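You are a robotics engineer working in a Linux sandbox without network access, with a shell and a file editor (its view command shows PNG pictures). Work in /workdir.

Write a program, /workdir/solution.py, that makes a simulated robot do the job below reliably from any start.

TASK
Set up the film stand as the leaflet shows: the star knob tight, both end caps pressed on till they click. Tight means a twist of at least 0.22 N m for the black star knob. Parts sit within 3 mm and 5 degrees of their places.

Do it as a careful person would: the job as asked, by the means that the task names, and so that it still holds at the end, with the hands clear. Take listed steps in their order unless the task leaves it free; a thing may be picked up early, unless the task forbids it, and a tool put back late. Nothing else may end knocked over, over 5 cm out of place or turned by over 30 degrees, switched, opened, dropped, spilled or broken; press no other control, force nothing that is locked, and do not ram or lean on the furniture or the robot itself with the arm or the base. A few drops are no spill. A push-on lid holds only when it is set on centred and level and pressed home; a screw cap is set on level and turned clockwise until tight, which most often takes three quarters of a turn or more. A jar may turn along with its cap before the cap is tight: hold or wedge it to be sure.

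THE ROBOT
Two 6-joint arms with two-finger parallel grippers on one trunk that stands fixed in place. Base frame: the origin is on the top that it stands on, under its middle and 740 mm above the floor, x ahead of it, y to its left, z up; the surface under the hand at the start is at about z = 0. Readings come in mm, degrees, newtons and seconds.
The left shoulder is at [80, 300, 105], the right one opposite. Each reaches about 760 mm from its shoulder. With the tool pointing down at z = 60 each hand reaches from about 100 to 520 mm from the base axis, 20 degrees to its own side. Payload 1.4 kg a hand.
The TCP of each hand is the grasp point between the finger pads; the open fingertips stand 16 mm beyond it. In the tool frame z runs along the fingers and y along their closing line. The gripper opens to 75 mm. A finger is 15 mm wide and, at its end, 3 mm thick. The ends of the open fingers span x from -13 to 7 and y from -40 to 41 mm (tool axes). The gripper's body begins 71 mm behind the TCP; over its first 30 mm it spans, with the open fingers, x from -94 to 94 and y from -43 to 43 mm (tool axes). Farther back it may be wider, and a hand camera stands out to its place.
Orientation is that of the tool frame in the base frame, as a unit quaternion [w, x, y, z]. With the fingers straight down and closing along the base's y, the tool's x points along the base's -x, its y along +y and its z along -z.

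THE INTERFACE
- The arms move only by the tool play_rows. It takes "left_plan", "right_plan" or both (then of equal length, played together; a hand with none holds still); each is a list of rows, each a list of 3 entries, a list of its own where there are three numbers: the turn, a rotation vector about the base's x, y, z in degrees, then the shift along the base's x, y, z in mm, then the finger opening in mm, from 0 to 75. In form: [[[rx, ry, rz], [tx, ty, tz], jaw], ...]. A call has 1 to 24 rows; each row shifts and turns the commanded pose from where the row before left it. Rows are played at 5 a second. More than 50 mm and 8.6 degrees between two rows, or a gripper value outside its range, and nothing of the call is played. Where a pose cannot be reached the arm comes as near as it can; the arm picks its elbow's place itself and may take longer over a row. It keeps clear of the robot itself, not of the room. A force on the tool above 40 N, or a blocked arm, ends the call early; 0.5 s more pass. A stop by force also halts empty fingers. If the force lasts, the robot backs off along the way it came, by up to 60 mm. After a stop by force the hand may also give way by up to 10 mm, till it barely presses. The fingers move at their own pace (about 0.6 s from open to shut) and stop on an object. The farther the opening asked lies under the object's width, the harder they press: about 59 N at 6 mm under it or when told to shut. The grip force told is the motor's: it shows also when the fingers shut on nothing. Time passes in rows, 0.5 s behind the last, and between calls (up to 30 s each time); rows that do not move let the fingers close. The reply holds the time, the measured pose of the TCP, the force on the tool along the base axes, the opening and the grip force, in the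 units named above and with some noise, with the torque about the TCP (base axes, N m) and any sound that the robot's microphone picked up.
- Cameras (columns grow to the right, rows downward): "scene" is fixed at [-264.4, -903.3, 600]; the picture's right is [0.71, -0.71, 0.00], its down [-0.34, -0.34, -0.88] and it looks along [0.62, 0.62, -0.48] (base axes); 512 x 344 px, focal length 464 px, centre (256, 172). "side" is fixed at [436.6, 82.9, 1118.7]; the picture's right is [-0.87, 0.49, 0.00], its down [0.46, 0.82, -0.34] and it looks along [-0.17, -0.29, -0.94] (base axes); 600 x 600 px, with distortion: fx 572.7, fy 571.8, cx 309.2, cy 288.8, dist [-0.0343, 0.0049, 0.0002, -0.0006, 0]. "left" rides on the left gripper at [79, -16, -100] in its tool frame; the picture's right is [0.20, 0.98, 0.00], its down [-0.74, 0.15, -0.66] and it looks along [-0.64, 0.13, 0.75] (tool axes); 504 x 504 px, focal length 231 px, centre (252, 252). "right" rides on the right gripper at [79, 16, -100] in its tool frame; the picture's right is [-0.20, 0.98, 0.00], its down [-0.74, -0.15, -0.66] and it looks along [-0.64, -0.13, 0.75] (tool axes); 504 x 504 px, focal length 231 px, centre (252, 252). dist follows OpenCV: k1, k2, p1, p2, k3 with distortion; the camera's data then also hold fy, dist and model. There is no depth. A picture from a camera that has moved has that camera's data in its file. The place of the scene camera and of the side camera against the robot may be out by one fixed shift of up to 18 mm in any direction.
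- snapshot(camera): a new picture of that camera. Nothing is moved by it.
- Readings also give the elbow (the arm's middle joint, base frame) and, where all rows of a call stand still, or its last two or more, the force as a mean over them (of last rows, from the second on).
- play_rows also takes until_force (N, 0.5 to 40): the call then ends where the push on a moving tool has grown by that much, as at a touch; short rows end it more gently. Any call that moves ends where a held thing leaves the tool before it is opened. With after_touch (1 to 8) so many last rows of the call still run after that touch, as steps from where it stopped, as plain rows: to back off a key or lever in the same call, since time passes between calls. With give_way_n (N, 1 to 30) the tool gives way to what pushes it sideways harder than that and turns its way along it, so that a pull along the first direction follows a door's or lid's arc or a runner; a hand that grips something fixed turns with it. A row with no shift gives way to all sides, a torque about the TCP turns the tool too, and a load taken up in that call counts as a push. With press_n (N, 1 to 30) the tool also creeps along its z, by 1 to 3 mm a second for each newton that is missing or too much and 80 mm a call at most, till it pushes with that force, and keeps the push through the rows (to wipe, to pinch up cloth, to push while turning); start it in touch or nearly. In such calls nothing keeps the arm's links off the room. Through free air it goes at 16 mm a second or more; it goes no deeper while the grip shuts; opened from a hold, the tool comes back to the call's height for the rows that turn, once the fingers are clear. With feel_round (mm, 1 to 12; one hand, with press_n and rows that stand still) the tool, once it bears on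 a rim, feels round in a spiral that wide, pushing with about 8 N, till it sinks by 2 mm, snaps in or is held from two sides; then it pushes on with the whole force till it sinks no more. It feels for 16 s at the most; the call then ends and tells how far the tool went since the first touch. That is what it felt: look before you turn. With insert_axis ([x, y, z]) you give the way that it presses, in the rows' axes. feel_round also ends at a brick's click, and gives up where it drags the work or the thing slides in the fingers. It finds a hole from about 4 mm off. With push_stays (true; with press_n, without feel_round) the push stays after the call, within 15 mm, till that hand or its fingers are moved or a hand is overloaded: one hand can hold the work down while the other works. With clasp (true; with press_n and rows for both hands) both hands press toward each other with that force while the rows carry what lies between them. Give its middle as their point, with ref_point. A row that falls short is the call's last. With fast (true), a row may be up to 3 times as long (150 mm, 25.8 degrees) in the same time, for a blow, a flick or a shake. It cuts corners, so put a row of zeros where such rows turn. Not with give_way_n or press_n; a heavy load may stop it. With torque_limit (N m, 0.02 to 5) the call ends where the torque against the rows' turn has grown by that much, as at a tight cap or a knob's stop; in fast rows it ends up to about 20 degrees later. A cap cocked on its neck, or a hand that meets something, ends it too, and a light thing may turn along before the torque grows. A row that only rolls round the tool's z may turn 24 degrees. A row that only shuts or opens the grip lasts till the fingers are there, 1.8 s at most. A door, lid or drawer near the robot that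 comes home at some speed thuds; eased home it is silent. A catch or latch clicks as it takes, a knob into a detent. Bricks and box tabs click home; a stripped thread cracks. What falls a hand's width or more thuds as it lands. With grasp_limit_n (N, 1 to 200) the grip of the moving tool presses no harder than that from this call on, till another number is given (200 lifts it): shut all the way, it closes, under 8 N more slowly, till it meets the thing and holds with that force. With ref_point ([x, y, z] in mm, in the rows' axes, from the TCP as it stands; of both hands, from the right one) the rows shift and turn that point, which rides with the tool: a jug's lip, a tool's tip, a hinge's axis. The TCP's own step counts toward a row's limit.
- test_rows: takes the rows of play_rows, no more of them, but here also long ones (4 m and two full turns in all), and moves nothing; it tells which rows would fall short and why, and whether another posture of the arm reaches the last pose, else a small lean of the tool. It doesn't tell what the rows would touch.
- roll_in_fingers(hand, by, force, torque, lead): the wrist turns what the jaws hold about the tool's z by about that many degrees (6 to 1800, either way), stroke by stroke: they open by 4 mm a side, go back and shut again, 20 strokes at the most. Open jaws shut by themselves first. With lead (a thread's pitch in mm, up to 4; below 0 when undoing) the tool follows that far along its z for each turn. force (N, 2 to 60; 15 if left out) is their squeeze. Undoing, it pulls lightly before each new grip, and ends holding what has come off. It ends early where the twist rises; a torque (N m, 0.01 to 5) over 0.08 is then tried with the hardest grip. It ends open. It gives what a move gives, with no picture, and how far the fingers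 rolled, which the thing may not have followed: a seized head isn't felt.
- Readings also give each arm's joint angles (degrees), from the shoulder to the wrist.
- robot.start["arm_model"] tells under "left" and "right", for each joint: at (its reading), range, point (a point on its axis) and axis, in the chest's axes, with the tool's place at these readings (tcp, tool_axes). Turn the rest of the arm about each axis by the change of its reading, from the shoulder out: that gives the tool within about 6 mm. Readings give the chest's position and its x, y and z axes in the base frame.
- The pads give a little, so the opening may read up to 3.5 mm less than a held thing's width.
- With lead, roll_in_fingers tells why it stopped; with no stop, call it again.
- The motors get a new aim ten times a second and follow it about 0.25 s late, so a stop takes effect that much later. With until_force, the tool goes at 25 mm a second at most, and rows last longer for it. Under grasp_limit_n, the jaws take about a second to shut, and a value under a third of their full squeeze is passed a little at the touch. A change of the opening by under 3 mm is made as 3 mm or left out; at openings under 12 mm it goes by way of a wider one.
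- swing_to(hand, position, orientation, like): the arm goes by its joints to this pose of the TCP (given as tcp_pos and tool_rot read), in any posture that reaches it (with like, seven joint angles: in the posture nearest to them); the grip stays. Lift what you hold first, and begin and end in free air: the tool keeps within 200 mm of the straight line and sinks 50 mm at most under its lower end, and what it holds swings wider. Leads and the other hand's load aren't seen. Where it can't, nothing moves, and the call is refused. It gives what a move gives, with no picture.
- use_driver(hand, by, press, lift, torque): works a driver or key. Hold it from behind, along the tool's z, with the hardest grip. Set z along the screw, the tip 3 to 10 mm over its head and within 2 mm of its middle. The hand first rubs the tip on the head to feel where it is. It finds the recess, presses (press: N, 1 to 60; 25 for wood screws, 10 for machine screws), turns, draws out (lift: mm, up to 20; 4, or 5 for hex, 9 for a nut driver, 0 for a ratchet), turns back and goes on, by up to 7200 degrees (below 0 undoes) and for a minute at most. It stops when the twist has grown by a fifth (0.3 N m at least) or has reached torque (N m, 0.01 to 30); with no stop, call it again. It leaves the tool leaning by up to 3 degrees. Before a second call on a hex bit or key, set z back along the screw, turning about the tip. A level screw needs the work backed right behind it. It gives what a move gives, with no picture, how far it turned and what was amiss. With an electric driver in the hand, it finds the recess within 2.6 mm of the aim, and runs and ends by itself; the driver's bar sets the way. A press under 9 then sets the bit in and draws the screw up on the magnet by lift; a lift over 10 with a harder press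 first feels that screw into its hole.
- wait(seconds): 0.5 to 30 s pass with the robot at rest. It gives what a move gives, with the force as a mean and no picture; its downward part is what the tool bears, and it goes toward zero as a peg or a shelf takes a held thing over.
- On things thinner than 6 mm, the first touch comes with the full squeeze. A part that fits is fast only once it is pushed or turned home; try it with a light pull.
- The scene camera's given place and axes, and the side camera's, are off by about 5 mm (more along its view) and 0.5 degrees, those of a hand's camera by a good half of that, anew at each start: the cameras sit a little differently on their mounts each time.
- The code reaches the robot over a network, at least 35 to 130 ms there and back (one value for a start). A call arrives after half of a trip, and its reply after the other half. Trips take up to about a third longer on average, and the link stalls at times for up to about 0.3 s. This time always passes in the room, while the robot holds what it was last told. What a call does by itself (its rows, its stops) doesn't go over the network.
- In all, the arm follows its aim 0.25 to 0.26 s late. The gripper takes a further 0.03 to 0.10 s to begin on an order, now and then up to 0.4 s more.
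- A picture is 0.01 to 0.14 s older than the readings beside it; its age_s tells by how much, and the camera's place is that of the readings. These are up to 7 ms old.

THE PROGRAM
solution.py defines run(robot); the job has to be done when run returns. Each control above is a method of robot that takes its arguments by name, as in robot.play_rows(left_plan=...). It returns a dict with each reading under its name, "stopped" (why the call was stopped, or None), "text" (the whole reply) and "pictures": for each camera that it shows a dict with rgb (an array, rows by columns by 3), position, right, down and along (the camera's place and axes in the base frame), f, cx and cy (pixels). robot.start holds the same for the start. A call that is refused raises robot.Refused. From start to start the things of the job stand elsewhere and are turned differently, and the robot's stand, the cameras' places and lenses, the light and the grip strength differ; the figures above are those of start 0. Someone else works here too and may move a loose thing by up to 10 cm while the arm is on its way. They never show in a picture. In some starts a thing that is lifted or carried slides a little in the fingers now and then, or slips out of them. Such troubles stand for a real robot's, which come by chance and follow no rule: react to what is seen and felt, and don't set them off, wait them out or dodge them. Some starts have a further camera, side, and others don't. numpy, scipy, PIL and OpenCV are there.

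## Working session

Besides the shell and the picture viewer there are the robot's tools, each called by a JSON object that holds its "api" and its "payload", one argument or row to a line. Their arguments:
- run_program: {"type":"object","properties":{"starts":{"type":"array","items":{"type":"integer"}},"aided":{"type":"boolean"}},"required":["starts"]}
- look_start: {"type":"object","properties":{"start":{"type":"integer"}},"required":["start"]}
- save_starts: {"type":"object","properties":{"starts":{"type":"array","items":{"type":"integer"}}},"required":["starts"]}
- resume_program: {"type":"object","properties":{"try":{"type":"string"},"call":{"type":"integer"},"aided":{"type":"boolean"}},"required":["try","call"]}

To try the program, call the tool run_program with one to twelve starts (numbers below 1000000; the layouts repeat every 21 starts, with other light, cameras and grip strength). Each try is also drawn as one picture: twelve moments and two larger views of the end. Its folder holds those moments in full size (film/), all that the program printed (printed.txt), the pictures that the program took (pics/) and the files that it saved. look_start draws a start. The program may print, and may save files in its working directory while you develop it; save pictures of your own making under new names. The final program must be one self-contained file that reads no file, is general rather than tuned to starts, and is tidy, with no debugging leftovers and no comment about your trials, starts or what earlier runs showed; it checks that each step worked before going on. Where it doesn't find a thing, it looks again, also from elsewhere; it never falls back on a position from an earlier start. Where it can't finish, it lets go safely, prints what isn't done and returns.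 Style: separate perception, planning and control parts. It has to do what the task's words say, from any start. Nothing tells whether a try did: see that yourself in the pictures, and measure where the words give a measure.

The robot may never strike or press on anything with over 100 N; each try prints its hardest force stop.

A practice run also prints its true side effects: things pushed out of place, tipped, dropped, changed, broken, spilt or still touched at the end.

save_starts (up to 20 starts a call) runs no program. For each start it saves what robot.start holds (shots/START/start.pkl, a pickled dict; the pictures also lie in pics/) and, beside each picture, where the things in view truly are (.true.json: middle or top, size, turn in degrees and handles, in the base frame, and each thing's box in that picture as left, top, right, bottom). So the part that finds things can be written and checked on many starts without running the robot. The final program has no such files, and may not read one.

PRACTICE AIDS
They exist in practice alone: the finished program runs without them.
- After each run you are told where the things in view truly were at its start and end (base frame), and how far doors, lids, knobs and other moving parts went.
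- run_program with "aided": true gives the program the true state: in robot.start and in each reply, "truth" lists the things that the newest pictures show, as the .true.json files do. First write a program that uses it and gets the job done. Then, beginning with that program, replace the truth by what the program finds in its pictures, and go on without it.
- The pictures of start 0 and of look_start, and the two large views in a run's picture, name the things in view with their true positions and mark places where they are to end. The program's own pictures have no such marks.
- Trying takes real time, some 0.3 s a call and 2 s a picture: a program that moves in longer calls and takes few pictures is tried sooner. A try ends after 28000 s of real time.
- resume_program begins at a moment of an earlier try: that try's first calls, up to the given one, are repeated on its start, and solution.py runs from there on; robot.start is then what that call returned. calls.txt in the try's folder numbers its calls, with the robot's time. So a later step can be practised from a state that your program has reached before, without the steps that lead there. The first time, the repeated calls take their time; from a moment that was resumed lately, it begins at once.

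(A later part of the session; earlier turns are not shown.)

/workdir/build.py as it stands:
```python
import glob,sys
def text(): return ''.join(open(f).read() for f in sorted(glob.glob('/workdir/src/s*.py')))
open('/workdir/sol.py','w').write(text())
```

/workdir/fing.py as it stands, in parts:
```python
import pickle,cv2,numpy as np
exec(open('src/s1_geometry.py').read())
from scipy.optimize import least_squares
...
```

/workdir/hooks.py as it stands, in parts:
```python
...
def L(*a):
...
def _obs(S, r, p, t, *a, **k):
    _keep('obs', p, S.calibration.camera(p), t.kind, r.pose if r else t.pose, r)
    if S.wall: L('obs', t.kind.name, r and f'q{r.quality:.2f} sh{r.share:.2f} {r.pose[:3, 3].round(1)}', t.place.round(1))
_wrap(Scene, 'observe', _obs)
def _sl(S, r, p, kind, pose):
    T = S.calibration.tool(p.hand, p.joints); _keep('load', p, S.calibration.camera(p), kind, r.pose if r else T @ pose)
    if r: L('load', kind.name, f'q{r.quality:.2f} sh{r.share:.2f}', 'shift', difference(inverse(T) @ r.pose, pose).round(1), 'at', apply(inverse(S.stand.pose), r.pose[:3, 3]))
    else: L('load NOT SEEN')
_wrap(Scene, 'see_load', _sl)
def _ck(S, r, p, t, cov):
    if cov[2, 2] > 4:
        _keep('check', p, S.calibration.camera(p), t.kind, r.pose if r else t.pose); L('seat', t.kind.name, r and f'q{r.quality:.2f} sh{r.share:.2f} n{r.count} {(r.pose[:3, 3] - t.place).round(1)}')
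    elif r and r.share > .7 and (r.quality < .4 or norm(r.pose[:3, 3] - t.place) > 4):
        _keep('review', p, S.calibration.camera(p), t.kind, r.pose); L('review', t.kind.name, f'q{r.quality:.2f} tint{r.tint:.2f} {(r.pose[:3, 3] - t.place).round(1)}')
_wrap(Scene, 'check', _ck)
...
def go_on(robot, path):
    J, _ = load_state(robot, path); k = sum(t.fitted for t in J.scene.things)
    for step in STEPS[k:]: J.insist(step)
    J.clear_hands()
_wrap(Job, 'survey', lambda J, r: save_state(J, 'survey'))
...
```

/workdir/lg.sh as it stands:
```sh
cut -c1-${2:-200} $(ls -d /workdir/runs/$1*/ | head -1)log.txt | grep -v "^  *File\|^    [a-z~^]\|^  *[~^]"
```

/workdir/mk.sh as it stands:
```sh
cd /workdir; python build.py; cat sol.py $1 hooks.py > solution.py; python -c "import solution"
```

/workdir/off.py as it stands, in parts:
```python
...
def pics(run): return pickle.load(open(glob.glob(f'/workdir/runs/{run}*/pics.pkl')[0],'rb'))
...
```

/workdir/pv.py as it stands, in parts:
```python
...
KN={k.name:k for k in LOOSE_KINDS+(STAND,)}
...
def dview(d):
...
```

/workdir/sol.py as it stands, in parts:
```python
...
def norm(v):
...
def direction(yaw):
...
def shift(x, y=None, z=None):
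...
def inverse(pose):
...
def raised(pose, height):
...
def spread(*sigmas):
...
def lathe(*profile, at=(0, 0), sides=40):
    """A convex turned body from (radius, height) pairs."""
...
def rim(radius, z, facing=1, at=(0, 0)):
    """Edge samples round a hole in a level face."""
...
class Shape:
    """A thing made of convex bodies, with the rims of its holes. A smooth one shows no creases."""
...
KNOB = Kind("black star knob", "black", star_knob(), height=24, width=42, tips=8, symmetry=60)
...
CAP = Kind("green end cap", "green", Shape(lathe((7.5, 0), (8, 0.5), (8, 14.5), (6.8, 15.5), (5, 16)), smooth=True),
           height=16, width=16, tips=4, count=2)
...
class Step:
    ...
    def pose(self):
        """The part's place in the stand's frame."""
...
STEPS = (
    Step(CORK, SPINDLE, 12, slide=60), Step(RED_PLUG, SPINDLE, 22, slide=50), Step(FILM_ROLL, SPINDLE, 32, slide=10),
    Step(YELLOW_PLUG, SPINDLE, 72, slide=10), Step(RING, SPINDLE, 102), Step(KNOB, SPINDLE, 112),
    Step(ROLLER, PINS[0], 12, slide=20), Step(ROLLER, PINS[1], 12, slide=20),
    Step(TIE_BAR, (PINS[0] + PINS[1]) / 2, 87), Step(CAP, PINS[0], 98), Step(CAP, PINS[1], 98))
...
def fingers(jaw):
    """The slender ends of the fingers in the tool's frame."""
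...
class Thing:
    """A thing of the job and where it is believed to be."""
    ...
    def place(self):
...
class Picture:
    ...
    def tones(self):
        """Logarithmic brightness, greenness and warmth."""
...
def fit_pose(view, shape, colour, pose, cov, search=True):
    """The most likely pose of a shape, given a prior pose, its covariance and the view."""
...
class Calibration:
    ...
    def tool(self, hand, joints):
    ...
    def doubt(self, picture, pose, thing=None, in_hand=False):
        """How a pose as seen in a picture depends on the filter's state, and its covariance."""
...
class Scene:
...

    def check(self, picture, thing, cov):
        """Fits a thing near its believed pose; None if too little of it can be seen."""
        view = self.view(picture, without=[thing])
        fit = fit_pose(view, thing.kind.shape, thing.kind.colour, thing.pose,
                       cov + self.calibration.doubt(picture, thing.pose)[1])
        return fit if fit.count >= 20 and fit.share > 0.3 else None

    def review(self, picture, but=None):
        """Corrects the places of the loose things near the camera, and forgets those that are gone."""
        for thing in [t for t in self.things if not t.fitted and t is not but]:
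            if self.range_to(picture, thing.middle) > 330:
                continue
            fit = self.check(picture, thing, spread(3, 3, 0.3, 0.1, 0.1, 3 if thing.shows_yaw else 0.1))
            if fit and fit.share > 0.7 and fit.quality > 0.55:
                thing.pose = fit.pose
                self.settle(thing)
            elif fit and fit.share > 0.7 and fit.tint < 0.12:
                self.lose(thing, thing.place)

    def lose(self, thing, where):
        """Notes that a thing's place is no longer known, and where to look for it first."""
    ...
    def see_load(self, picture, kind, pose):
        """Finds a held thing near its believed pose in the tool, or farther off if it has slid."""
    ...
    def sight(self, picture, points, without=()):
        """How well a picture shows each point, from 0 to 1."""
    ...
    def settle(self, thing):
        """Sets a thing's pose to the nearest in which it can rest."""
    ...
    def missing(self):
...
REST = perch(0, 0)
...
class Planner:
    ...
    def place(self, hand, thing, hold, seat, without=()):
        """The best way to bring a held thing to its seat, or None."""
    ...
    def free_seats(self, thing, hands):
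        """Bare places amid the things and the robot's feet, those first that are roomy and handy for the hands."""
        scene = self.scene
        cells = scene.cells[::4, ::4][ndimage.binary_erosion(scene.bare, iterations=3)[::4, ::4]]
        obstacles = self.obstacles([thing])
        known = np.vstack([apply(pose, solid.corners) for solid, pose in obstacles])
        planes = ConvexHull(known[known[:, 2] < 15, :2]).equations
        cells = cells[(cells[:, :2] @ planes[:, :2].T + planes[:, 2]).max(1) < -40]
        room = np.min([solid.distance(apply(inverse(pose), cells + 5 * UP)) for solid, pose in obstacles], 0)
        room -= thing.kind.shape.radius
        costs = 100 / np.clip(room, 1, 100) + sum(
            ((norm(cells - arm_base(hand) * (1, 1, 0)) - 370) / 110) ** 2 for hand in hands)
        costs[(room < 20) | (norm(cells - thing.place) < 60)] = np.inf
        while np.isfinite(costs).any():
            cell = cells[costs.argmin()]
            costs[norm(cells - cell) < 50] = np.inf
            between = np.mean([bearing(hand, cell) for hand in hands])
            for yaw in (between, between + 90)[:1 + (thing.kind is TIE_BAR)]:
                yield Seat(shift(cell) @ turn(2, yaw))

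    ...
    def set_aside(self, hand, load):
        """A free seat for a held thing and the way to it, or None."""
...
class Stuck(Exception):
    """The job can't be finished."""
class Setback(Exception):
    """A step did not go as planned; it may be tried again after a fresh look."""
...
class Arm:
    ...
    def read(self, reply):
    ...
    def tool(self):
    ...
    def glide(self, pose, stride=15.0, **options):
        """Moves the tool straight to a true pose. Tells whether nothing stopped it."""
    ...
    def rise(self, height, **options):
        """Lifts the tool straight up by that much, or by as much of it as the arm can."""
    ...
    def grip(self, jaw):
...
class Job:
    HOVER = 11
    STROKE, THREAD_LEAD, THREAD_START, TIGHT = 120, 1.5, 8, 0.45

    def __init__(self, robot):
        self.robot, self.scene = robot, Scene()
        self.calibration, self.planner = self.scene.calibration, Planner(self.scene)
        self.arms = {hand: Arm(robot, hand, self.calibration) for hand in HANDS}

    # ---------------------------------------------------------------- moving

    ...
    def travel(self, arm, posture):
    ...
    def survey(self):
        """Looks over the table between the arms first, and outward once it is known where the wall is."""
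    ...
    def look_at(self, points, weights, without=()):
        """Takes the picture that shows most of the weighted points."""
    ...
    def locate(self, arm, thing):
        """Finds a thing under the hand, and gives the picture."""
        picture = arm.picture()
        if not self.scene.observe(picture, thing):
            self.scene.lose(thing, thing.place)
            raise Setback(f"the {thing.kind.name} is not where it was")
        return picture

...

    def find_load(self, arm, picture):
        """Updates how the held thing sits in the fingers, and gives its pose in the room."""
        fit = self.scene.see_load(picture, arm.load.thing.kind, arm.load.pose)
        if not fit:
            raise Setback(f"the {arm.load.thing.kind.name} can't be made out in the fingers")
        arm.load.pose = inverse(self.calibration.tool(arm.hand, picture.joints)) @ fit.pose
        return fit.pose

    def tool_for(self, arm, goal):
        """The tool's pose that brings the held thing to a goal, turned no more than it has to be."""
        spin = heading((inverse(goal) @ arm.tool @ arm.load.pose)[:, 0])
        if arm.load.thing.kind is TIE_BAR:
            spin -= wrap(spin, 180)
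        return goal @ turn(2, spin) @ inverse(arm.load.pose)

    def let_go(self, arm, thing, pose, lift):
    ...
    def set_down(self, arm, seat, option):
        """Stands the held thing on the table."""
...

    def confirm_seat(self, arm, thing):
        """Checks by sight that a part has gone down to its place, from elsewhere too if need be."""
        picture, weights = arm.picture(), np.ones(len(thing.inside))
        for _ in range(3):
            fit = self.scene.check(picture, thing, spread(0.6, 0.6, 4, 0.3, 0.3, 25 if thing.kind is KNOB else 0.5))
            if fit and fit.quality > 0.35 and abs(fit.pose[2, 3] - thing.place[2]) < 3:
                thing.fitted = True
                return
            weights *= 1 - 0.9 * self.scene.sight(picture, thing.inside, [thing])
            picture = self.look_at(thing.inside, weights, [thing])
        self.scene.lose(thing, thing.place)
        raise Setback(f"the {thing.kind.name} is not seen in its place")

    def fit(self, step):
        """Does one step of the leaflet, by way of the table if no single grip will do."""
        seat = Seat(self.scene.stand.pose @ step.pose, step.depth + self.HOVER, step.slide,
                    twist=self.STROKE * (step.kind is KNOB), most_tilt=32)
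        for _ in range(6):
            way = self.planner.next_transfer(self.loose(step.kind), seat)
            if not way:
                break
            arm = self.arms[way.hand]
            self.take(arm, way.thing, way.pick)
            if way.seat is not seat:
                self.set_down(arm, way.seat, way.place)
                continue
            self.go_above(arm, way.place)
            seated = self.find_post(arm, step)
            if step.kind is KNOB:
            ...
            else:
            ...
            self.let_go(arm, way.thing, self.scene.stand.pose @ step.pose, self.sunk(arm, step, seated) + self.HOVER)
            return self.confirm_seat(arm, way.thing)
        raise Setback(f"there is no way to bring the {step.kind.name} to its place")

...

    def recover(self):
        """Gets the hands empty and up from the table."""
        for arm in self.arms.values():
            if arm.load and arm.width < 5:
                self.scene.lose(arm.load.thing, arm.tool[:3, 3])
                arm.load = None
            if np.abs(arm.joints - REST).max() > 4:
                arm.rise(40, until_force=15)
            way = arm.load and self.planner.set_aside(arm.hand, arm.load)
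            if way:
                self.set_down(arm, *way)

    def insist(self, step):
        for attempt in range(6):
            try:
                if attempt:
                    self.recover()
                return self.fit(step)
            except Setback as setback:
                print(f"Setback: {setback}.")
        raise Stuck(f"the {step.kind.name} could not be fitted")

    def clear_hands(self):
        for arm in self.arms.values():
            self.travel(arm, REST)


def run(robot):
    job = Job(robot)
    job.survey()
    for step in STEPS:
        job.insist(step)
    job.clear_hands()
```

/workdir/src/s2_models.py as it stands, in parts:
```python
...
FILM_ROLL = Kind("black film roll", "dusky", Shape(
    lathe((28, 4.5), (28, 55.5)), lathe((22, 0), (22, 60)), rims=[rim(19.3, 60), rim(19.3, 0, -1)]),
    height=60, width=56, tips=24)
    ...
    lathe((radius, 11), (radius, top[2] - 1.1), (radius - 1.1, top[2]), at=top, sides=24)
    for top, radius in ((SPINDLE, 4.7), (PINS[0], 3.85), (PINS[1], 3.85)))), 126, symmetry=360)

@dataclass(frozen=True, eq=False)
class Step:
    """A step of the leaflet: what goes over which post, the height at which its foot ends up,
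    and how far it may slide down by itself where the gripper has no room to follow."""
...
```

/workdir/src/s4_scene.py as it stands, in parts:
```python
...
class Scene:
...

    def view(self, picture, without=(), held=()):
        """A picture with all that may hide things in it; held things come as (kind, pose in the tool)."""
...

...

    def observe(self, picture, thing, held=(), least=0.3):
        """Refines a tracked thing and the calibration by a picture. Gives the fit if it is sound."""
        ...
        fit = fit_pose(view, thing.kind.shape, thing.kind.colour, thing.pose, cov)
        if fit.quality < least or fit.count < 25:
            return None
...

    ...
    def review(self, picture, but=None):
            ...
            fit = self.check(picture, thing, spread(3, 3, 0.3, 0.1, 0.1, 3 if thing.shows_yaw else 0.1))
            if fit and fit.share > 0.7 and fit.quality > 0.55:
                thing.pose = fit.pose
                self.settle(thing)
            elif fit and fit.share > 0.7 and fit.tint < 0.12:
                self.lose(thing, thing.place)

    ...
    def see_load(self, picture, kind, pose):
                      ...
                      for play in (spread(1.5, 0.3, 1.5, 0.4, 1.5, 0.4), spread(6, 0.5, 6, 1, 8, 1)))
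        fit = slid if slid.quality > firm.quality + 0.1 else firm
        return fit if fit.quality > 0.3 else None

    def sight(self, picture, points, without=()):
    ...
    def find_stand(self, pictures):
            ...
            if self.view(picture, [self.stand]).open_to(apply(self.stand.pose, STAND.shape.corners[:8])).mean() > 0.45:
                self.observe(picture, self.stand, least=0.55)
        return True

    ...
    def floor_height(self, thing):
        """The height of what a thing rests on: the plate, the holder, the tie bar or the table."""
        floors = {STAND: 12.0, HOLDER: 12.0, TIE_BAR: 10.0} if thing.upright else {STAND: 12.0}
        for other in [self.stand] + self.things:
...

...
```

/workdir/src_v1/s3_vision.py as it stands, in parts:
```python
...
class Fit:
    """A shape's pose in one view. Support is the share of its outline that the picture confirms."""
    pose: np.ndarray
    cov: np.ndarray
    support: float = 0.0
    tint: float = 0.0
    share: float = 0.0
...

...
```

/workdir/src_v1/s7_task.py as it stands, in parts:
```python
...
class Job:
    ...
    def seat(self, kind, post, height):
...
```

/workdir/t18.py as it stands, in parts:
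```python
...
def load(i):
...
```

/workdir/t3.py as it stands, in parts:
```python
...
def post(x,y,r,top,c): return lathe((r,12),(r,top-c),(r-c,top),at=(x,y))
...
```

```bash
cd /workdir && cat > t21.py <<'EOF'
# support / tint statistics of close-up fits, and of fits at wrong places
from pv import *
import collections
rng=np.random.default_rng(0); R=collections.defaultdict(list)
for run in ('025','026_start0','026_start15'):
    P=pics(run); st=sorted(glob.glob(f'runs/{run}*/state*.pkl'))[0]; tones=pickle.load(open(st,'rb'))['tones']; last=None
    for d in P:
        if d['kind']=='film stand' or d['tag'] not in('obs','load','check') or (d['n'],d['tag'])==last: continue
        last=(d['n'],d['tag']); v=dview(d); v.table_tone=tones[d['hand']]; k=KN[d['kind']]
        f=fit_pose(v,k.shape,k.colour,d['pose'],spread(2,2,1.5,.5,.5,2))
        g=[]
        if d['tag']=='obs':
            for a in rng.uniform(0,360,4):
                h=fit_pose(v,k.shape,k.colour,shift(direction(a)*(2*k.shape.radius+25))@d['pose'],spread(6,6,1.5,.5,.5,2))
                if h.count>=25: g.append(h.support)
        R[k.name].append((d['tag'][0],f.support,f.tint,max(g,default=0)))
for k,v in R.items():
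    print(k); print('   ',' '.join(f"{t}{s:.2f}/{ti:.2f}"+(f"({g:.2f})" if t=='o' else '') for t,s,ti,g in v[:22]))
EOF
python -W ignore t21.py; python -W ignore pv.py 026_start0 370 90o 92o 97l 106c 026_start15:90o 026_start15:92o 026_start15:97l 026_start15:106c
```

```text
white guide roller
    o0.82/0.60(0.22) o0.74/0.44(0.39) l0.87/0.64 l0.87/0.64 o0.88/0.33(0.13) o0.88/0.29(0.27) l0.94/0.48 l0.92/0.49 o0.96/0.66(0.35) o0.86/0.68(0.34) l0.82/0.60 l0.81/0.62 c0.85/1.00 o0.87/0.33(0.16) o0.84/0.14(0.44) o0.89/0.31(0.28) o0.84/0.12(0.43) o0.84/0.34(0.13) o0.86/0.16(0.18) o0.76/0.33(0.11) o0.83/0.13(0.47) o0.84/0.33(0.19)
tie bar
    o0.87/0.84(0.11) o0.84/0.83(0.06) l0.74/0.84 l0.69/0.83
green end cap
    o1.00/1.00(0.31) o1.00/1.00(1.00) l0.68/0.75 l0.90/0.82 o1.00/1.00(0.28) o1.00/1.00(0.21) l0.89/1.00 l0.92/1.00
cork brake disc
    o0.97/0.98(0.01) o0.96/0.97(0.23) l0.92/0.95 l0.94/0.95 c0.84/0.78 o0.97/0.99(0.47) o0.97/0.99(0.25) l0.89/0.90 l0.88/0.90 c0.87/0.81
red core plug
    o0.87/0.98(0.19) o0.85/0.67(0.17) l0.80/0.49 l0.82/0.46 c0.90/0.92 o0.91/0.97(0.11) o0.90/0.95(0.27) l0.91/0.69 l0.90/0.63 c0.82/0.92
black film roll
    o0.86/0.90(0.14) o0.79/0.88(0.11) l0.76/0.65 l0.78/0.61 c0.90/0.45 o0.78/0.85(0.14) o0.73/0.88(0.11) l0.65/0.78 l0.66/0.68 c0.87/0.49
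yellow core plug
    o0.89/1.00(0.11) o0.90/1.00(0.13) l0.90/0.98 l0.91/0.97 c0.90/0.93 o0.87/1.00(0.09) o0.88/0.99(0.09) l0.88/0.95 l0.87/0.93 c0.89/0.85
steel pressure ring
    o0.69/0.48(0.16) o0.73/0.38(0.26) l0.90/0.39 l0.86/0.42 c0.86/0.39 o0.73/0.52(0.10) o0.68/0.49(0.25) l0.79/0.34 o0.87/0.61(0.22) o0.86/0.56(0.07) l0.77/0.19 l0.79/0.01 l0.75/0.02 l0.77/0.01 l0.75/0.01
black star knob
    o0.85/1.00(0.19) o0.81/1.00(0.42) l0.70/0.97 l0.75/1.00 c0.88/1.00
```

View /workdir/view/a.png

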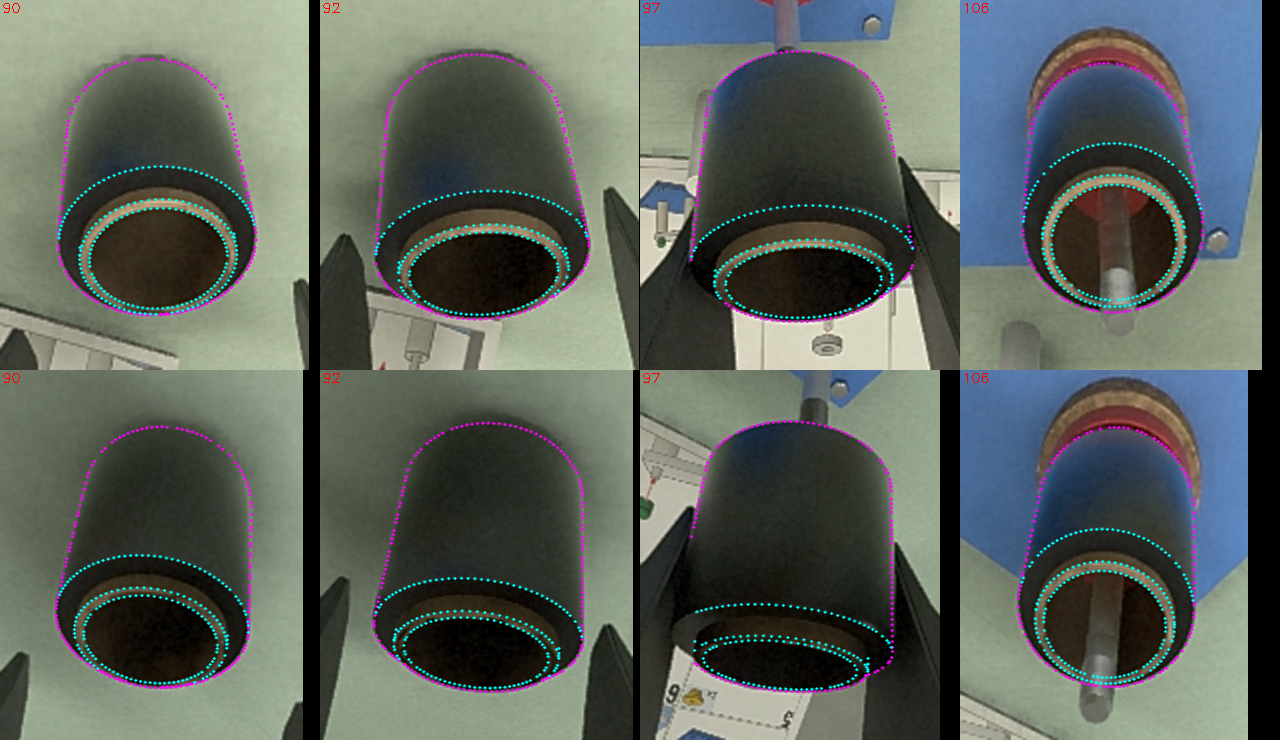

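```bash
cd /workdir && cat > t22.py <<'EOF'
from pv import *
def roll(R,z,core,inner): return Shape(lathe((R,z),(R,60-z)),lathe((core,0),(core,60)),rims=[rim(inner,60),rim(inner,0,-1)])
D=[]
for run in ('015','026_start0','026_start15'):
    for d in pics(run):
        if d['kind']=='black film roll' and d['tag'] in ('obs','check'): D.append(d)
for x in [(28,4.5,22,19.3),(27.7,4.5,22,19.3),(27.7,4,21.8,19.1),(27.6,4.5,21.8,19),(27.6,4,21.8,19),(27.6,3.5,21.8,19),(27.5,4,22,19),(27.7,4,22,19)]:
    out=[]
    for d in D:
        f=fit_pose(dview(d),roll(*x),None,d['pose'],spread(3,3,4,.3,.3,.3),search=False)
        out.append((f.pose[2,3]-(32 if d['tag']=='check' else 0),f.support))
    out=np.array(out); print(x,out[:,0].round(1),out[:,1].mean().round(3))
EOF
python -W ignore t22.py
```

```text
(28, 4.5, 22, 19.3) [-2.3 -1.4 -2.3 -1.3 -2.6 -1.4 -0.9 -1.9] 0.824
(27.7, 4.5, 22, 19.3) [-1.7 -0.9 -1.7 -1.  -1.9 -1.  -0.5 -1.2] 0.796
(27.7, 4, 21.8, 19.1) [-0.9 -1.1 -1.1 -0.8 -1.3 -0.9 -0.2 -0.8] 0.783
(27.6, 4.5, 21.8, 19) [-1.  -0.7 -1.1 -0.7 -0.9 -0.5 -0.1 -0.4] 0.81
(27.6, 4, 21.8, 19) [-0.6 -1.  -0.7 -0.6 -1.  -0.7 -0.3 -0.6] 0.778
(27.6, 3.5, 21.8, 19) [-0.6 -1.3 -0.5 -1.  -1.  -1.5 -0.7 -0.8] 0.683
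(27.5, 4, 22, 19) [-0.2 -1.2 -0.3 -0.9 -1.2 -0.7 -0.6 -0.8] 0.687
(27.7, 4, 22, 19) [-0.8 -1.2 -1.2 -0.8 -1.9 -1.2 -0.4 -1.3] 0.74
```

```bash
cd /workdir && python - <<'EOF'
import re
def sub(path, a, b, n=1):
    s=open(path).read(); assert s.count(a)>=1, (path,a); open(path,'w').write(s.replace(a,b) if n==0 else s.replace(a,b,n))
sub('src/s2_models.py','lathe((28, 4.5), (28, 55.5)), lathe((22, 0), (22, 60)), rims=[rim(19.3, 60), rim(19.3, 0, -1)]','lathe((27.6, 4.6), (27.6, 55.4)), lathe((21.8, 0), (21.8, 60)), rims=[rim(19, 60), rim(19, 0, -1)]')
sub('src/s2_models.py','symmetry=360)\n\n@dataclass(frozen=True, eq=False)\nclass Step','symmetry=360)\n\n\n@dataclass(frozen=True, eq=False)\nclass Step')
sub('src/s3_vision.py','''    """A shape's pose in one view. Support is the share of its outline that the picture confirms."""''','''    """A shape's pose in one view.

    Support is the share of its outline that the picture confirms, tint the share that has its colour.
    The colour tells things apart from afar; under the hand, shade and reflections may drown it.
    """''')
s4='src/s4_scene.py'
sub(s4,'held=(), least=0.3):','held=()):')
sub(s4,'if fit.quality < least or fit.count < 25:','if fit.support < 0.55 or fit.count < 25:')
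sub(s4,'self.observe(picture, self.stand, least=0.55)','self.observe(picture, self.stand)')
sub(s4,'fit.share > 0.7 and fit.quality > 0.55:','fit.share > 0.7 and fit.support > 0.65 and fit.quality > 0.3:')
sub(s4,'fit.share > 0.7 and fit.tint < 0.12:','fit.share > 0.7 and fit.support < 0.45 and fit.tint < 0.12:')
sub(s4,'''        fit = slid if slid.quality > firm.quality + 0.1 else firm
        return fit if fit.quality > 0.3 else None
''','''        fit = slid if slid.support > firm.support + 0.1 else firm
        return fit if fit.support > 0.5 else None
''')
sub(s4,'''        """The height of what a thing rests on: the plate, the holder, the tie bar or the table."""
''','''        """The height of what a thing rests on: a post, the plate, the holder, the tie bar or the table."""
        if thing.bottom > 80:
            return thing.bottom
''')
EOF
```

```text
(no output)
```

```bash
cd /workdir && cat > ed.py <<'EOF'
def sub(path, a, b):
    path='/workdir/src/'+{'1':'s1_geometry','2':'s2_models','3':'s3_vision','4':'s4_scene','5':'s5_planning','6':'s6_control','7':'s7_task','h':'../hooks'}[path]+'.py'
    s=open(path).read(); assert s.count(a)==1, (path,s.count(a),a); open(path,'w').write(s.replace(a,b))
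def between(path, a, b, new):
    p='/workdir/src/'+{'1':'s1_geometry','2':'s2_models','3':'s3_vision','4':'s4_scene','5':'s5_planning','6':'s6_control','7':'s7_task','h':'../hooks'}[path]+'.py'
    s=open(p).read(); assert s.count(a)==1,(s.count(a),a); i=s.index(a); j=len(s) if b is None else s.index(b,i+1); open(p,'w').write(s[:i]+new+s[j:])
EOF
python - <<'EOF'
from ed import *
between('7','    def find_load(self','    def tool_for','''    def find_load(self, arm, picture):
        """Updates how the held thing sits in the fingers. Tells whether it was seen."""
        fit = self.scene.see_load(picture, arm.load.thing.kind, arm.load.pose)
        if fit:
            arm.load.pose = inverse(self.calibration.tool(arm.hand, picture.joints)) @ fit.pose
        return bool(fit)

''')
sub('7','''        picture = arm.picture()
        self.find_load(arm, picture)
        stand =''','''        picture = arm.picture()
        if not self.find_load(arm, picture):
            raise Setback(f"the {step.kind.name} can't be made out in the fingers")
        stand =''')
between('7','    def confirm_seat(self','    def fit(self','''    def is_down(self, step, thing, picture=None):
        """Tells by sight, from elsewhere too if need be, whether a part has gone down to its seat.

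        If it has not, it is noted as lying on top of its post, or as lost.
        """
        weights, fits = np.ones(len(thing.inside)), []
        for _ in range(3):
            picture = picture or self.look_at(thing.inside, weights, [thing])
            fits += self.scene.see_on_post(picture, thing, step.depth)
            if any(abs(fit.pose[2, 3] - thing.place[2]) < 3 for fit in fits):
                return True
            weights *= 1 - 0.9 * self.scene.sight(picture, thing.inside, [thing])
            picture = None
        high = [fit for fit in fits if fit.pose[2, 3] > step.post[2] - 30]
        if high:
            thing.pose = max(high, key=lambda fit: fit.support).pose
            self.scene.settle(thing)
        else:
            self.scene.lose(thing, thing.place)
        return False

''')
sub('7','''            return self.confirm_seat(arm, way.thing)
''','''            way.thing.fitted = self.is_down(step, way.thing, arm.picture())
            if not way.thing.fitted:
                raise Setback(f"the {step.kind.name} is not seen in its place")
            return
''')
between('7','    def recover(self',None,'''    def recover(self):
        """Gets the hands empty and up from the table."""
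        for arm in self.arms.values():
            if arm.load and arm.width < 5:
                self.scene.lose(arm.load.thing, arm.tool[:3, 3])
                arm.load = None
            if not arm.load and not arm.jaw:
                arm.grip(min(75.0, arm.width + 15))
            if arm.tool[2, 3] < 170:
                arm.rise(40, until_force=15)
            way = arm.load and self.planner.set_aside(arm.hand, arm.load)
            if way:
                self.set_down(arm, *way)

    def fell_into_place(self, step):
        """Looks on the post for a part that was lost over it. The knob and the caps need more than to fall there."""
        thing = Thing(step.kind, self.scene.stand.pose @ step.pose)
        nearest = min((norm((trace - thing.place)[:2]) for trace in self.scene.traces), default=0)
        if step.kind in self.scene.missing() and nearest < 50:
            self.scene.things.append(thing)
            thing.fitted = self.is_down(step, thing) and step.kind not in (KNOB, CAP)
        return thing.fitted

    def insist(self, step):
        for attempt in range(self.ATTEMPTS):
            try:
                if attempt:
                    self.recover()
                if not (attempt and self.fell_into_place(step)):
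                    self.fit(step)
                return
            except Setback as setback:
                print(f"Setback: {setback}.")
        raise Stuck(f"the {step.kind.name} could not be fitted")

    def withdraw(self):
        """Leaves nothing in the hands and takes them clear. What finds no free place is lowered where it is."""
        for attempt in range(4):
            try:
                if attempt or any(arm.load or not arm.jaw for arm in self.arms.values()):
                    self.recover()
                for arm in self.arms.values():
                    if arm.load:
                        arm.glide(raised(arm.tool, 15 - arm.tool[2, 3]), stride=5, until_force=8)
                        self.let_go(arm, arm.load.thing, arm.tool @ arm.load.pose, self.planner.PICK_LIFT)
                    self.travel(arm, REST)
                return
            except Setback as setback:
                print(f"Setback: {setback}.")


def run(robot):
    job, steps = Job(robot), list(STEPS)
    try:
        job.survey()
        while steps:
            job.insist(steps[0])
            steps.pop(0)
    except (Stuck, Setback) as trouble:
        print(f"Can't finish: {trouble}. Not fitted: {', '.join(step.kind.name for step in steps)}.")
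    if job.scene.wall is not None:
        job.withdraw()
''')
sub('7','    HOVER = 11\n','    HOVER, ATTEMPTS = 11, 8\n')
sub('4','    def review(self','''    def see_on_post(self, picture, thing, depth):
        """The sound fits of a thing at its seat and at the top of its post, which is `depth` higher."""
        play = spread(0.6, 0.6, 4, 0.3, 0.3, 25 if thing.kind is KNOB else 0.5)
        fits = [self.check(picture, thing, play, height) for height in (0, depth)]
        return [fit for fit in fits if fit and fit.support > 0.55]

    def review(self''')
between('4','    def check(self','    def see_on_post','''    def check(self, picture, thing, cov, height=0):
        """Fits a thing near its believed pose, or a height above it; None if too little of it can be seen."""
        view, pose = self.view(picture, without=[thing]), raised(thing.pose, height)
        fit = fit_pose(view, thing.kind.shape, thing.kind.colour, pose, cov + self.calibration.doubt(picture, pose)[1])
        return fit if fit.count >= 20 and fit.share > 0.3 else None

''')
sub('5','''        costs[(room < 20) |''','''        costs[(room < 20) | (cells[:, 0] < 110) |''')
sub('h','def _ck(S, r, p, t, cov):','def _ck(S, r, p, t, cov, h=0):')
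sub('h',"L('seat', t.kind.name, r and f'q{r.quality:.2f} sh","L('seat', h, t.kind.name, r and f's{r.support:.2f} sh")
sub('h',"L('obs', t.kind.name, r and f'q{r.quality:.2f}","L('obs', t.kind.name, r and f's{r.support:.2f}")
sub('h',"L('load', kind.name, f'q{r.quality:.2f}","L('load', kind.name, f's{r.support:.2f}")
sub('h',"L('review', t.kind.name, f'q{r.quality:.2f}","L('review', t.kind.name, f's{r.support:.2f}")
sub('h',"(r.quality < .4 or","(r.support < .5 or")
sub('h',"J.clear_hands()","J.withdraw()")
EOF
bash mk.sh
```

```text
(no output)
```

{"api": "run_program", "payload": {
  "starts": [21,22,23,24,25,26]
}}

```text
start 21: the program ran to its end; ended at 612 s after 332 calls; force stops 0; side effects: none; picture: runs/027_start21/film.png
truly, at the start (base frame, mm): cork brake disc middle [344.0, 16.0, 5.0], turned -126.0 degrees; red core plug middle [520.0, 46.0, 15.0], turned 92.0 degrees; black film roll middle [454.0, -71.0, 30.0], turned 80.0 degrees; yellow core plug middle [146.0, -27.0, 15.0], turned 171.0 degrees; steel pressure ring middle [390.0, 150.0, 5.0], turned -4.0 degrees; white guide roller middle [481.0, -252.0, 38.0], turned 125.0 degrees; white guide roller middle [253.0, -227.0, 38.0], turned -173.0 degrees; tie bar middle [238.0, -198.0, 5.0], turned 162.0 degrees; black star knob middle [371.0, -678.0, 12.0], turned -105.0 degrees; green end cap middle [250.0, -327.0, 8.0], turned -105.0 degrees; green end cap middle [266.0, -587.0, 8.0], turned 151.0 degrees; roller holder middle [420.0, -485.0, 20.0], turned -90.0 degrees; leaflet middle [634.0, -231.0, 133.0], turned -97.0 degrees
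truly, at the end (base frame, mm): cork brake disc middle [370.0, -200.0, 17.0], turned -153.0 degrees; red core plug middle [369.0, -200.0, 37.0], turned 86.0 degrees; black film roll middle [369.0, -201.0, 62.0], turned 64.0 degrees; yellow core plug middle [369.0, -201.0, 87.0], turned 108.0 degrees; steel pressure ring middle [369.0, -200.0, 107.0], turned -41.0 degrees; white guide roller middle [350.0, -285.0, 50.0], turned 111.0 degrees; white guide roller middle [390.0, -330.0, 50.0], turned 111.0 degrees; tie bar middle [370.0, -307.0, 92.0], turned 131.0 degrees; black star knob middle [370.0, -200.0, 124.0], turned -16.0 degrees; green end cap middle [390.0, -330.0, 106.0], turned -80.0 degrees; green end cap middle [350.0, -285.0, 106.0], turned -152.0 degrees; roller holder middle [420.0, -485.0, 20.0], turned -90.0 degrees; leaflet middle [634.0, -231.0, 133.0], turned -97.0 degrees

start 22: the program ran to its end; ended at 488 s after 257 calls; force stops 0; side effects: none; picture: runs/027_start22/film.png
truly, at the start (base frame, mm): cork brake disc middle [293.0, 310.0, 5.0], turned 6.0 degrees; red core plug middle [486.0, 294.0, 15.0], turned -19.0 degrees; black film roll middle [547.0, 211.0, 30.0], turned -84.0 degrees; yellow core plug middle [452.0, 451.0, 15.0], turned -29.0 degrees; steel pressure ring middle [622.0, 317.0, 5.0], turned 42.0 degrees; white guide roller middle [210.0, 186.0, 38.0], turned 149.0 degrees; white guide roller middle [71.0, -120.0, 38.0], turned -44.0 degrees; tie bar middle [265.0, 181.0, 5.0], turned 21.0 degrees; black star knob middle [156.0, -18.0, 12.0], turned 85.0 degrees; green end cap middle [190.0, 134.0, 8.0], turned 80.0 degrees; green end cap middle [75.0, 42.0, 8.0], turned -118.0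 degrees; roller holder middle [237.0, -74.0, 20.0], turned -135.0 degrees; leaflet middle [501.0, -92.0, 133.0], turned -131.0 degrees
truly, at the end (base frame, mm): cork brake disc middle [403.0, 163.0, 17.0], turned -21.0 degrees; red core plug middle [403.0, 163.0, 37.0], turned -60.0 degrees; black film roll middle [402.0, 164.0, 62.0], turned -96.0 degrees; yellow core plug middle [402.0, 163.0, 87.0], turned -73.0 degrees; steel pressure ring middle [402.0, 162.0, 107.0], turned 16.0 degrees; white guide roller middle [210.0, 186.0, 38.0], turned 149.0 degrees; white guide roller middle [71.0, -120.0, 38.0], turned -44.0 degrees; tie bar middle [265.0, 181.0, 5.0], turned 21.0 degrees; black star knob middle [403.0, 163.0, 126.0], turned 5.0 degrees; green end cap middle [190.0, 134.0, 8.0], turned 80.0 degrees; green end cap middle [75.0, 42.0, 8.0], turned -118.0 degrees; roller holder middle [237.0, -74.0, 20.0], turned -135.0 degrees; leaflet middle [501.0, -92.0, 133.0], turned -131.0 degrees
Setback: the steel pressure ring is not where it was.
Can't finish: the knob does not get tight. Not fitted: black star knob, white guide roller, white guide roller, tie bar, green end cap, green end cap.
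Setback: the left arm fell short.

start 23: the program ran to its end; ended at 246 s after 123 calls; force stops 0; side effects: none; picture: runs/027_start23/film.png
truly, at the start (base frame, mm): cork brake disc middle [432.0, 309.0, 5.0], turned -12.0 degrees; red core plug middle [381.0, 420.0, 15.0], turned 63.0 degrees; black film roll middle [669.0, 431.0, 30.0], turned -75.0 degrees; yellow core plug middle [286.0, 287.0, 15.0], turned -15.0 degrees; steel pressure ring middle [481.0, 558.0, 5.0], turned -4.0 degrees; white guide roller middle [123.0, -3.0, 38.0], turned -147.0 degrees; white guide roller middle [384.0, 134.0, 50.0], turned 15.0 degrees; tie bar middle [139.0, 118.0, 5.0], turned 74.0 degrees; black star knob middle [52.0, -89.0, 12.0], turned 53.0 degrees; green end cap middle [356.0, -150.0, 8.0], turned -95.0 degrees; green end cap middle [289.0, -156.0, 8.0], turned -44.0 degrees; roller holder middle [237.0, -74.0, 20.0], turned -135.0 degrees; leaflet middle [560.0, 0.0, 133.0], turned -130.0 degrees
truly, at the end (base frame, mm): cork brake disc middle [403.0, 163.0, 87.0], turned 13.0 degrees; red core plug middle [381.0, 420.0, 15.0], turned 63.0 degrees; black film roll middle [669.0, 431.0, 30.0], turned -75.0 degrees; yellow core plug middle [286.0, 287.0, 15.0], turned -15.0 degrees; steel pressure ring middle [481.0, 558.0, 5.0], turned -4.0 degrees; white guide roller middle [123.0, -3.0, 38.0], turned -147.0 degrees; white guide roller middle [384.0, 134.0, 50.0], turned 15.0 degrees; tie bar middle [139.0, 118.0, 5.0], turned 74.0 degrees; black star knob middle [52.0, -89.0, 12.0], turned 53.0 degrees; green end cap middle [356.0, -150.0, 8.0], turned -95.0 degrees; green end cap middle [289.0, -156.0, 8.0],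 turned -44.0 degrees; roller holder middle [237.0, -74.0, 20.0], turned -135.0 degrees
Setback: the cork brake disc is not seen in its place.
Can't finish: the cork brake disc was not found. Not fitted: cork brake disc, red core plug, black film roll, yellow core plug, steel pressure ring, black star knob, white guide roller, white guide roller, tie bar, green end cap, green end cap.

start 24: the program ran to its end; ended at 704 s after 364 calls; force stops 0; side effects: none; picture: runs/027_start24/film.png
truly, at the start (base frame, mm): cork brake disc middle [46.0, -122.0, 5.0], turned 5.0 degrees; red core plug middle [238.0, 57.0, 15.0], turned -141.0 degrees; black film roll middle [171.0, 213.0, 30.0], turned 15.0 degrees; yellow core plug middle [201.0, -162.0, 15.0], turned 139.0 degrees; steel pressure ring middle [166.0, 80.0, 5.0], turned -56.0 degrees; white guide roller middle [658.0, -413.0, 38.0], turned -166.0 degrees; white guide roller middle [467.0, -259.0, 38.0], turned 89.0 degrees; tie bar middle [456.0, -406.0, 5.0], turned 84.0 degrees; black star knob middle [644.0, -317.0, 12.0], turned -143.0 degrees; green end cap middle [334.0, -319.0, 8.0], turned -165.0 degrees; green end cap middle [292.0, -298.0, 8.0], turned 89.0 degrees; roller holder middle [537.0, -261.0, 20.0], turned -38.0 degrees; leaflet middle [580.0, -3.0, 133.0], turned -37.0 degrees
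truly, at the end (base frame, mm): cork brake disc middle [333.0, -91.0, 17.0], turned 33.0 degrees; red core plug middle [332.0, -92.0, 37.0], turned -156.0 degrees; black film roll middle [332.0, -92.0, 62.0], turned -33.0 degrees; yellow core plug middle [333.0, -93.0, 87.0], turned 160.0 degrees; steel pressure ring middle [332.0, -91.0, 107.0], turned -82.0 degrees; white guide roller middle [438.0, -170.0, 50.0], turned -138.0 degrees; white guide roller middle [378.0, -166.0, 50.0], turned 75.0 degrees; tie bar middle [408.0, -168.0, 92.0], turned 177.0 degrees; black star knob middle [332.0, -92.0, 124.0], turned -73.0 degrees; green end cap middle [438.0, -170.0, 106.0], turned -155.0 degrees; green end cap middle [378.0, -166.0, 106.0], turned 117.0 degrees; roller holder middle [537.0, -261.0, 20.0], turned -38.0 degrees
Setback: the cork brake disc is not where it was.

start 25: the program ran to its end; ended at 761 s after 397 calls; force stops 0; side effects: none; picture: runs/027_start25/film.png
truly, at the start (base frame, mm): cork brake disc middle [286.0, 267.0, 5.0], turned -158.0 degrees; red core plug middle [525.0, 181.0, 15.0], turned 150.0 degrees; black film roll middle [440.0, 275.0, 30.0], turned 46.0 degrees; yellow core plug middle [548.0, 334.0, 15.0], turned 8.0 degrees; steel pressure ring middle [413.0, 19.0, 5.0], turned 157.0 degrees; white guide roller middle [387.0, -10.0, 38.0], turned 91.0 degrees; white guide roller middle [234.0, -18.0, 38.0], turned 117.0 degrees; tie bar middle [218.0, 181.0, 5.0], turned -92.0 degrees; black star knob middle [118.0, -61.0, 12.0], turned -176.0 degrees; green end cap middle [153.0, 130.0, 8.0], turned 105.0 degrees; green end cap middle [272.0, -163.0, 8.0], turned -83.0 degrees;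 roller holder middle [202.0, -110.0, 20.0], turned -135.0 degrees; leaflet middle [556.0, -75.0, 133.0], turned -143.0 degrees
truly, at the end (base frame, mm): cork brake disc middle [368.0, 128.0, 17.0], turned 168.0 degrees; red core plug middle [368.0, 127.0, 37.0], turned 119.0 degrees; black film roll middle [368.0, 127.0, 62.0], turned 14.0 degrees; yellow core plug middle [368.0, 127.0, 87.0], turned -26.0 degrees; steel pressure ring middle [368.0, 126.0, 107.0], turned 101.0 degrees; white guide roller middle [290.0, 21.0, 50.0], turned 102.0 degrees; white guide roller middle [294.0, 81.0, 50.0], turned 120.0 degrees; tie bar middle [292.0, 51.0, 92.0], turned -95.0 degrees; black star knob middle [368.0, 127.0, 124.0], turned -102.0 degrees; green end cap middle [293.0, 81.0, 106.0], turned 106.0 degrees; green end cap middle [290.0, 21.0, 106.0], turned -88.0 degrees; roller holder middle [202.0, -110.0, 20.0], turned -135.0 degrees; leaflet middle [556.0, -75.0, 133.0], turned -143.0 degrees
Setback: the red core plug is not where it was.
Setback: the red core plug is not where it was.
Setback: things round the red core plug are not where they were.
Setback: the red core plug is not where it was.
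Setback: things round the red core plug are not where they were.
Setback: the left arm fell short.
Setback: the yellow core plug is not where it was.
Setback: the steel pressure ring is not where it was.

start 26: the program ran to its end; ended at 269 s after 126 calls; force stops 0; side effects: none; picture: runs/027_start26/film.png
truly, at the start (base frame, mm): cork brake disc middle [468.0, 545.0, 5.0], turned 72.0 degrees; red core plug middle [351.0, 404.0, 15.0], turned -163.0 degrees; black film roll middle [628.0, 198.0, 30.0], turned 57.0 degrees; yellow core plug middle [545.0, 239.0, 15.0], turned -125.0 degrees; steel pressure ring middle [530.0, 378.0, 5.0], turned -134.0 degrees; white guide roller middle [390.0, 258.0, 50.0], turned 56.0 degrees; white guide roller middle [124.0, -74.0, 38.0], turned 151.0 degrees; tie bar middle [241.0, 322.0, 5.0], turned 52.0 degrees; black star knob middle [157.0, 73.0, 12.0], turned -25.0 degrees; green end cap middle [322.0, 312.0, 8.0], turned -131.0 degrees; green end cap middle [220.0, 90.0, 8.0], turned 166.0 degrees; leaflet middle [435.0, -23.0, 133.0], turned -133.0 degrees; roller holder middle [237.0, -4.0, 20.0], turned -135.0 degrees
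truly, at the end (base frame, mm): cork brake disc middle [403.0, 233.0, 89.0], turned 11.0 degrees; red core plug middle [351.0, 404.0, 15.0], turned -163.0 degrees; black film roll middle [628.0, 198.0, 30.0], turned 57.0 degrees; yellow core plug middle [545.0, 239.0, 15.0], turned -125.0 degrees; steel pressure ring middle [530.0, 378.0, 5.0], turned -134.0 degrees; white guide roller middle [390.0, 258.0, 50.0], turned 56.0 degrees; white guide roller middle [124.0, -74.0, 38.0], turned 151.0 degrees; tie bar middle [241.0, 322.0, 5.0], turned 52.0 degrees; black star knob middle [157.0, 73.0, 12.0], turned -25.0 degrees; green end cap middle [322.0, 312.0, 8.0], turned -131.0 degrees; green end cap middle [220.0, 90.0, 8.0], turned 166.0 degrees; leaflet middle [435.0, -23.0, 133.0], turned -133.0 degrees; roller holder middle [237.0, -4.0, 20.0], turned -135.0 degrees
Setback: the cork brake disc is not seen in its place.
Can't finish: the cork brake disc was not found. Not fitted: cork brake disc, red core plug, black film roll, yellow core plug, steel pressure ring, black star knob, white guide roller, white guide roller, tie bar, green end cap, green end cap.
```

```bash
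cd /workdir; bash lg.sh 027_start22 190 | grep -v "^\[[0-9]* [0-9]*s\]    " | sed -n '/PLAN steel/,$p' | grep -v STATE | head -90
```

```text
[128 212s] PLAN steel pressure ring [624.45 316.5    0.  ] left tilt 24 cost 4.0 lift 35/35
[130 215s] obs steel pressure ring None [624.5 316.5   0. ]
[130 215s] LOSE steel pressure ring [624.45 316.5    0.  ]
[130 215s] SETBACK the steel pressure ring is not where it was
[133 219s] look left [-1. 20. 59. 70.  1. 60.]
[133 219s] parts 11 ['steel pressure ring'] last yellow core plug [405.76 160.95  71.74] q0.77
[135 222s] look left [ -0.  19.  61.  70.   0. 108.]
[135 222s] parts 11 ['steel pressure ring'] last yellow core plug [405.76 160.95  71.74] q0.77
[138 230s] look left [  -0.   21.   58.   71.    0. -107.]
[138 230s] parts 12 [] last steel pressure ring [625.18 317.24   0.  ] q0.60
[138 230s] PLAN steel pressure ring [625.18 317.24   0.  ] left tilt 32 cost 5.0 lift 35/35
[140 234s] obs steel pressure ring s0.74 sh1.00 [625.1 318.2  -0. ] [625.1 318.2  -0. ]
[142 236s] obs steel pressure ring s0.82 sh1.00 [625.7 318.3   0.7] [625.4 318.3   0.1]
[144 239s] grip 30.7
[147 243s] load steel pressure ring s0.90 sh0.80 shift [-1.4  0.   0.2 -0.2 -1.6  0.2] at [ -1.37  56.89 136.42]
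[147 243s] obs film stand s0.90 sh0.34 [367.9 120.6   0.6] [367.1 121.6  -0.1]
[147 243s] load steel pressure ring s0.87 sh0.78 shift [-0.4  0.   0.3 -0.1 -0.2  0.1] at [ -1.2   57.17 135.88]
[149 245s] load steel pressure ring s0.84 sh0.77 shift [-0.1  0.1  0.1 -0.   0.2  0. ] at [  1.62  55.94 134.43]
[149 245s] obs film stand s0.85 sh0.35 [367.9 120.3   0.2] [367.3 121.5  -0.1]
[149 245s] load steel pressure ring s0.84 sh0.78 shift [-0.2 -0.  -0.1 -0.1 -0.1  0. ] at [  1.48  56.04 134.31]
[152 249s] sunk 8.6 [ 0.96 -0.09]
[152 249s] sunk 8.6 [ 0.96 -0.09]
[153 251s] sunk 22.7 [ 0.42 -1.06]
[156 253s] seat 0 steel pressure ring s0.85 sh0.61 n73 [-1.3 -1.   0.4]
[156 253s] seat 24.0 steel pressure ring s0.91 sh0.85 n101 [-1.5 -0.9  0.8]
[156 253s] PLAN black star knob [160.9  -20.69   0.  ] left tilt 8 cost 3.0 lift 25/25
[158 258s] obs black star knob s0.88 sh1.00 [159.  -24.9   0.4] [159.  -24.7   0.2]
[160 260s] obs black star knob s0.82 sh1.00 [158.2 -25.4   1. ] [158.7 -24.9   0.6]
[162 263s] grip 40.6
[165 271s] load black star knob s0.83 sh0.84 shift [ 0.1  0.  -1.6  0.2 -0.6  0. ] at [  1.49  53.42 140.88]
[165 271s] obs film stand s0.99 sh0.39 [366.4 122.2  -0.3] [367.3 121.7  -0.2]
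[165 271s] load black star knob s0.82 sh0.85 shift [ 0.1 -0.2 -0.2  0.1 -0.1  0.1] at [  1.78  53.49 140.97]
[167 272s] load black star knob s0.83 sh0.83 shift [ 0.  -0.1 -0.1  0.1  0.1 -0.1] at [ -1.99  53.49 132.51]
[167 272s] obs film stand s0.97 sh0.38 [366.8 123.   -0.3] [367.2 121.8  -0.2]
[167 272s] load black star knob s0.83 sh0.82 shift [ 0.1 -0.  -0.2  0.   0.  -0. ] at [ -1.79  53.4  132.51]
[170 276s] ODD l 7 [  1.   -0.6 -10.5] {'until_force': 8} [404.1, 158.8, 145.4] F [-1.2, -0.5, -1.7] M [0.1, 0.06, 0.0] w 40.6 ["stopped in row 7 (left hand): the force on the tool changed b
[170 276s] sunk 5.5 [0.03 0.9 ]
[172 282s] ODD l 5 [ 0. -0.  9.] {'until_force': 8} [402.4, 153.9, 143.8] F [2.5, -1.5, 2.4] M [-0.01, -0.02, -0.03] w 40.6 ["stopped in row 4 (left hand): the force on the tool changed by a
[175 289s] grip 40.9
[179 301s] grip 40.9
[183 312s] grip 40.9
[187 324s] grip 40.9
[191 337s] grip 40.9
[195 350s] grip 40.9
[199 363s] grip 40.9
[203 374s] grip 40.9
[207 387s] grip 40.9
[211 399s] grip 40.9
[215 411s] grip 40.9
[219 423s] grip 40.9
[223 437s] grip 40.9
[224 438s] ODD l 17 [ 1.3 -0.1 -2.5] {'torque_limit': 0.2} [401.3, 157.9, 142.6] F [4.1, -1.0, 2.6] M [0.14, 0.38, -0.04] w 40.6 ['stopped in row 3 (left hand): the torque grew by the amount
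[253 482s] grip 0.0
[255 485s] ODD l 8 [-182.5  143.9  138.6] {} [283.9, 270.5, 263.7] F [1.0, -0.7, 4.2] M [0.0, 0.05, 0.04] w 64.2 ['left hand out of reach, approached as far as the arm can: row 6 (row 6: joi
[255 485s] SETBACK the left arm fell short
[257 488s] real 419.88340616226196
```

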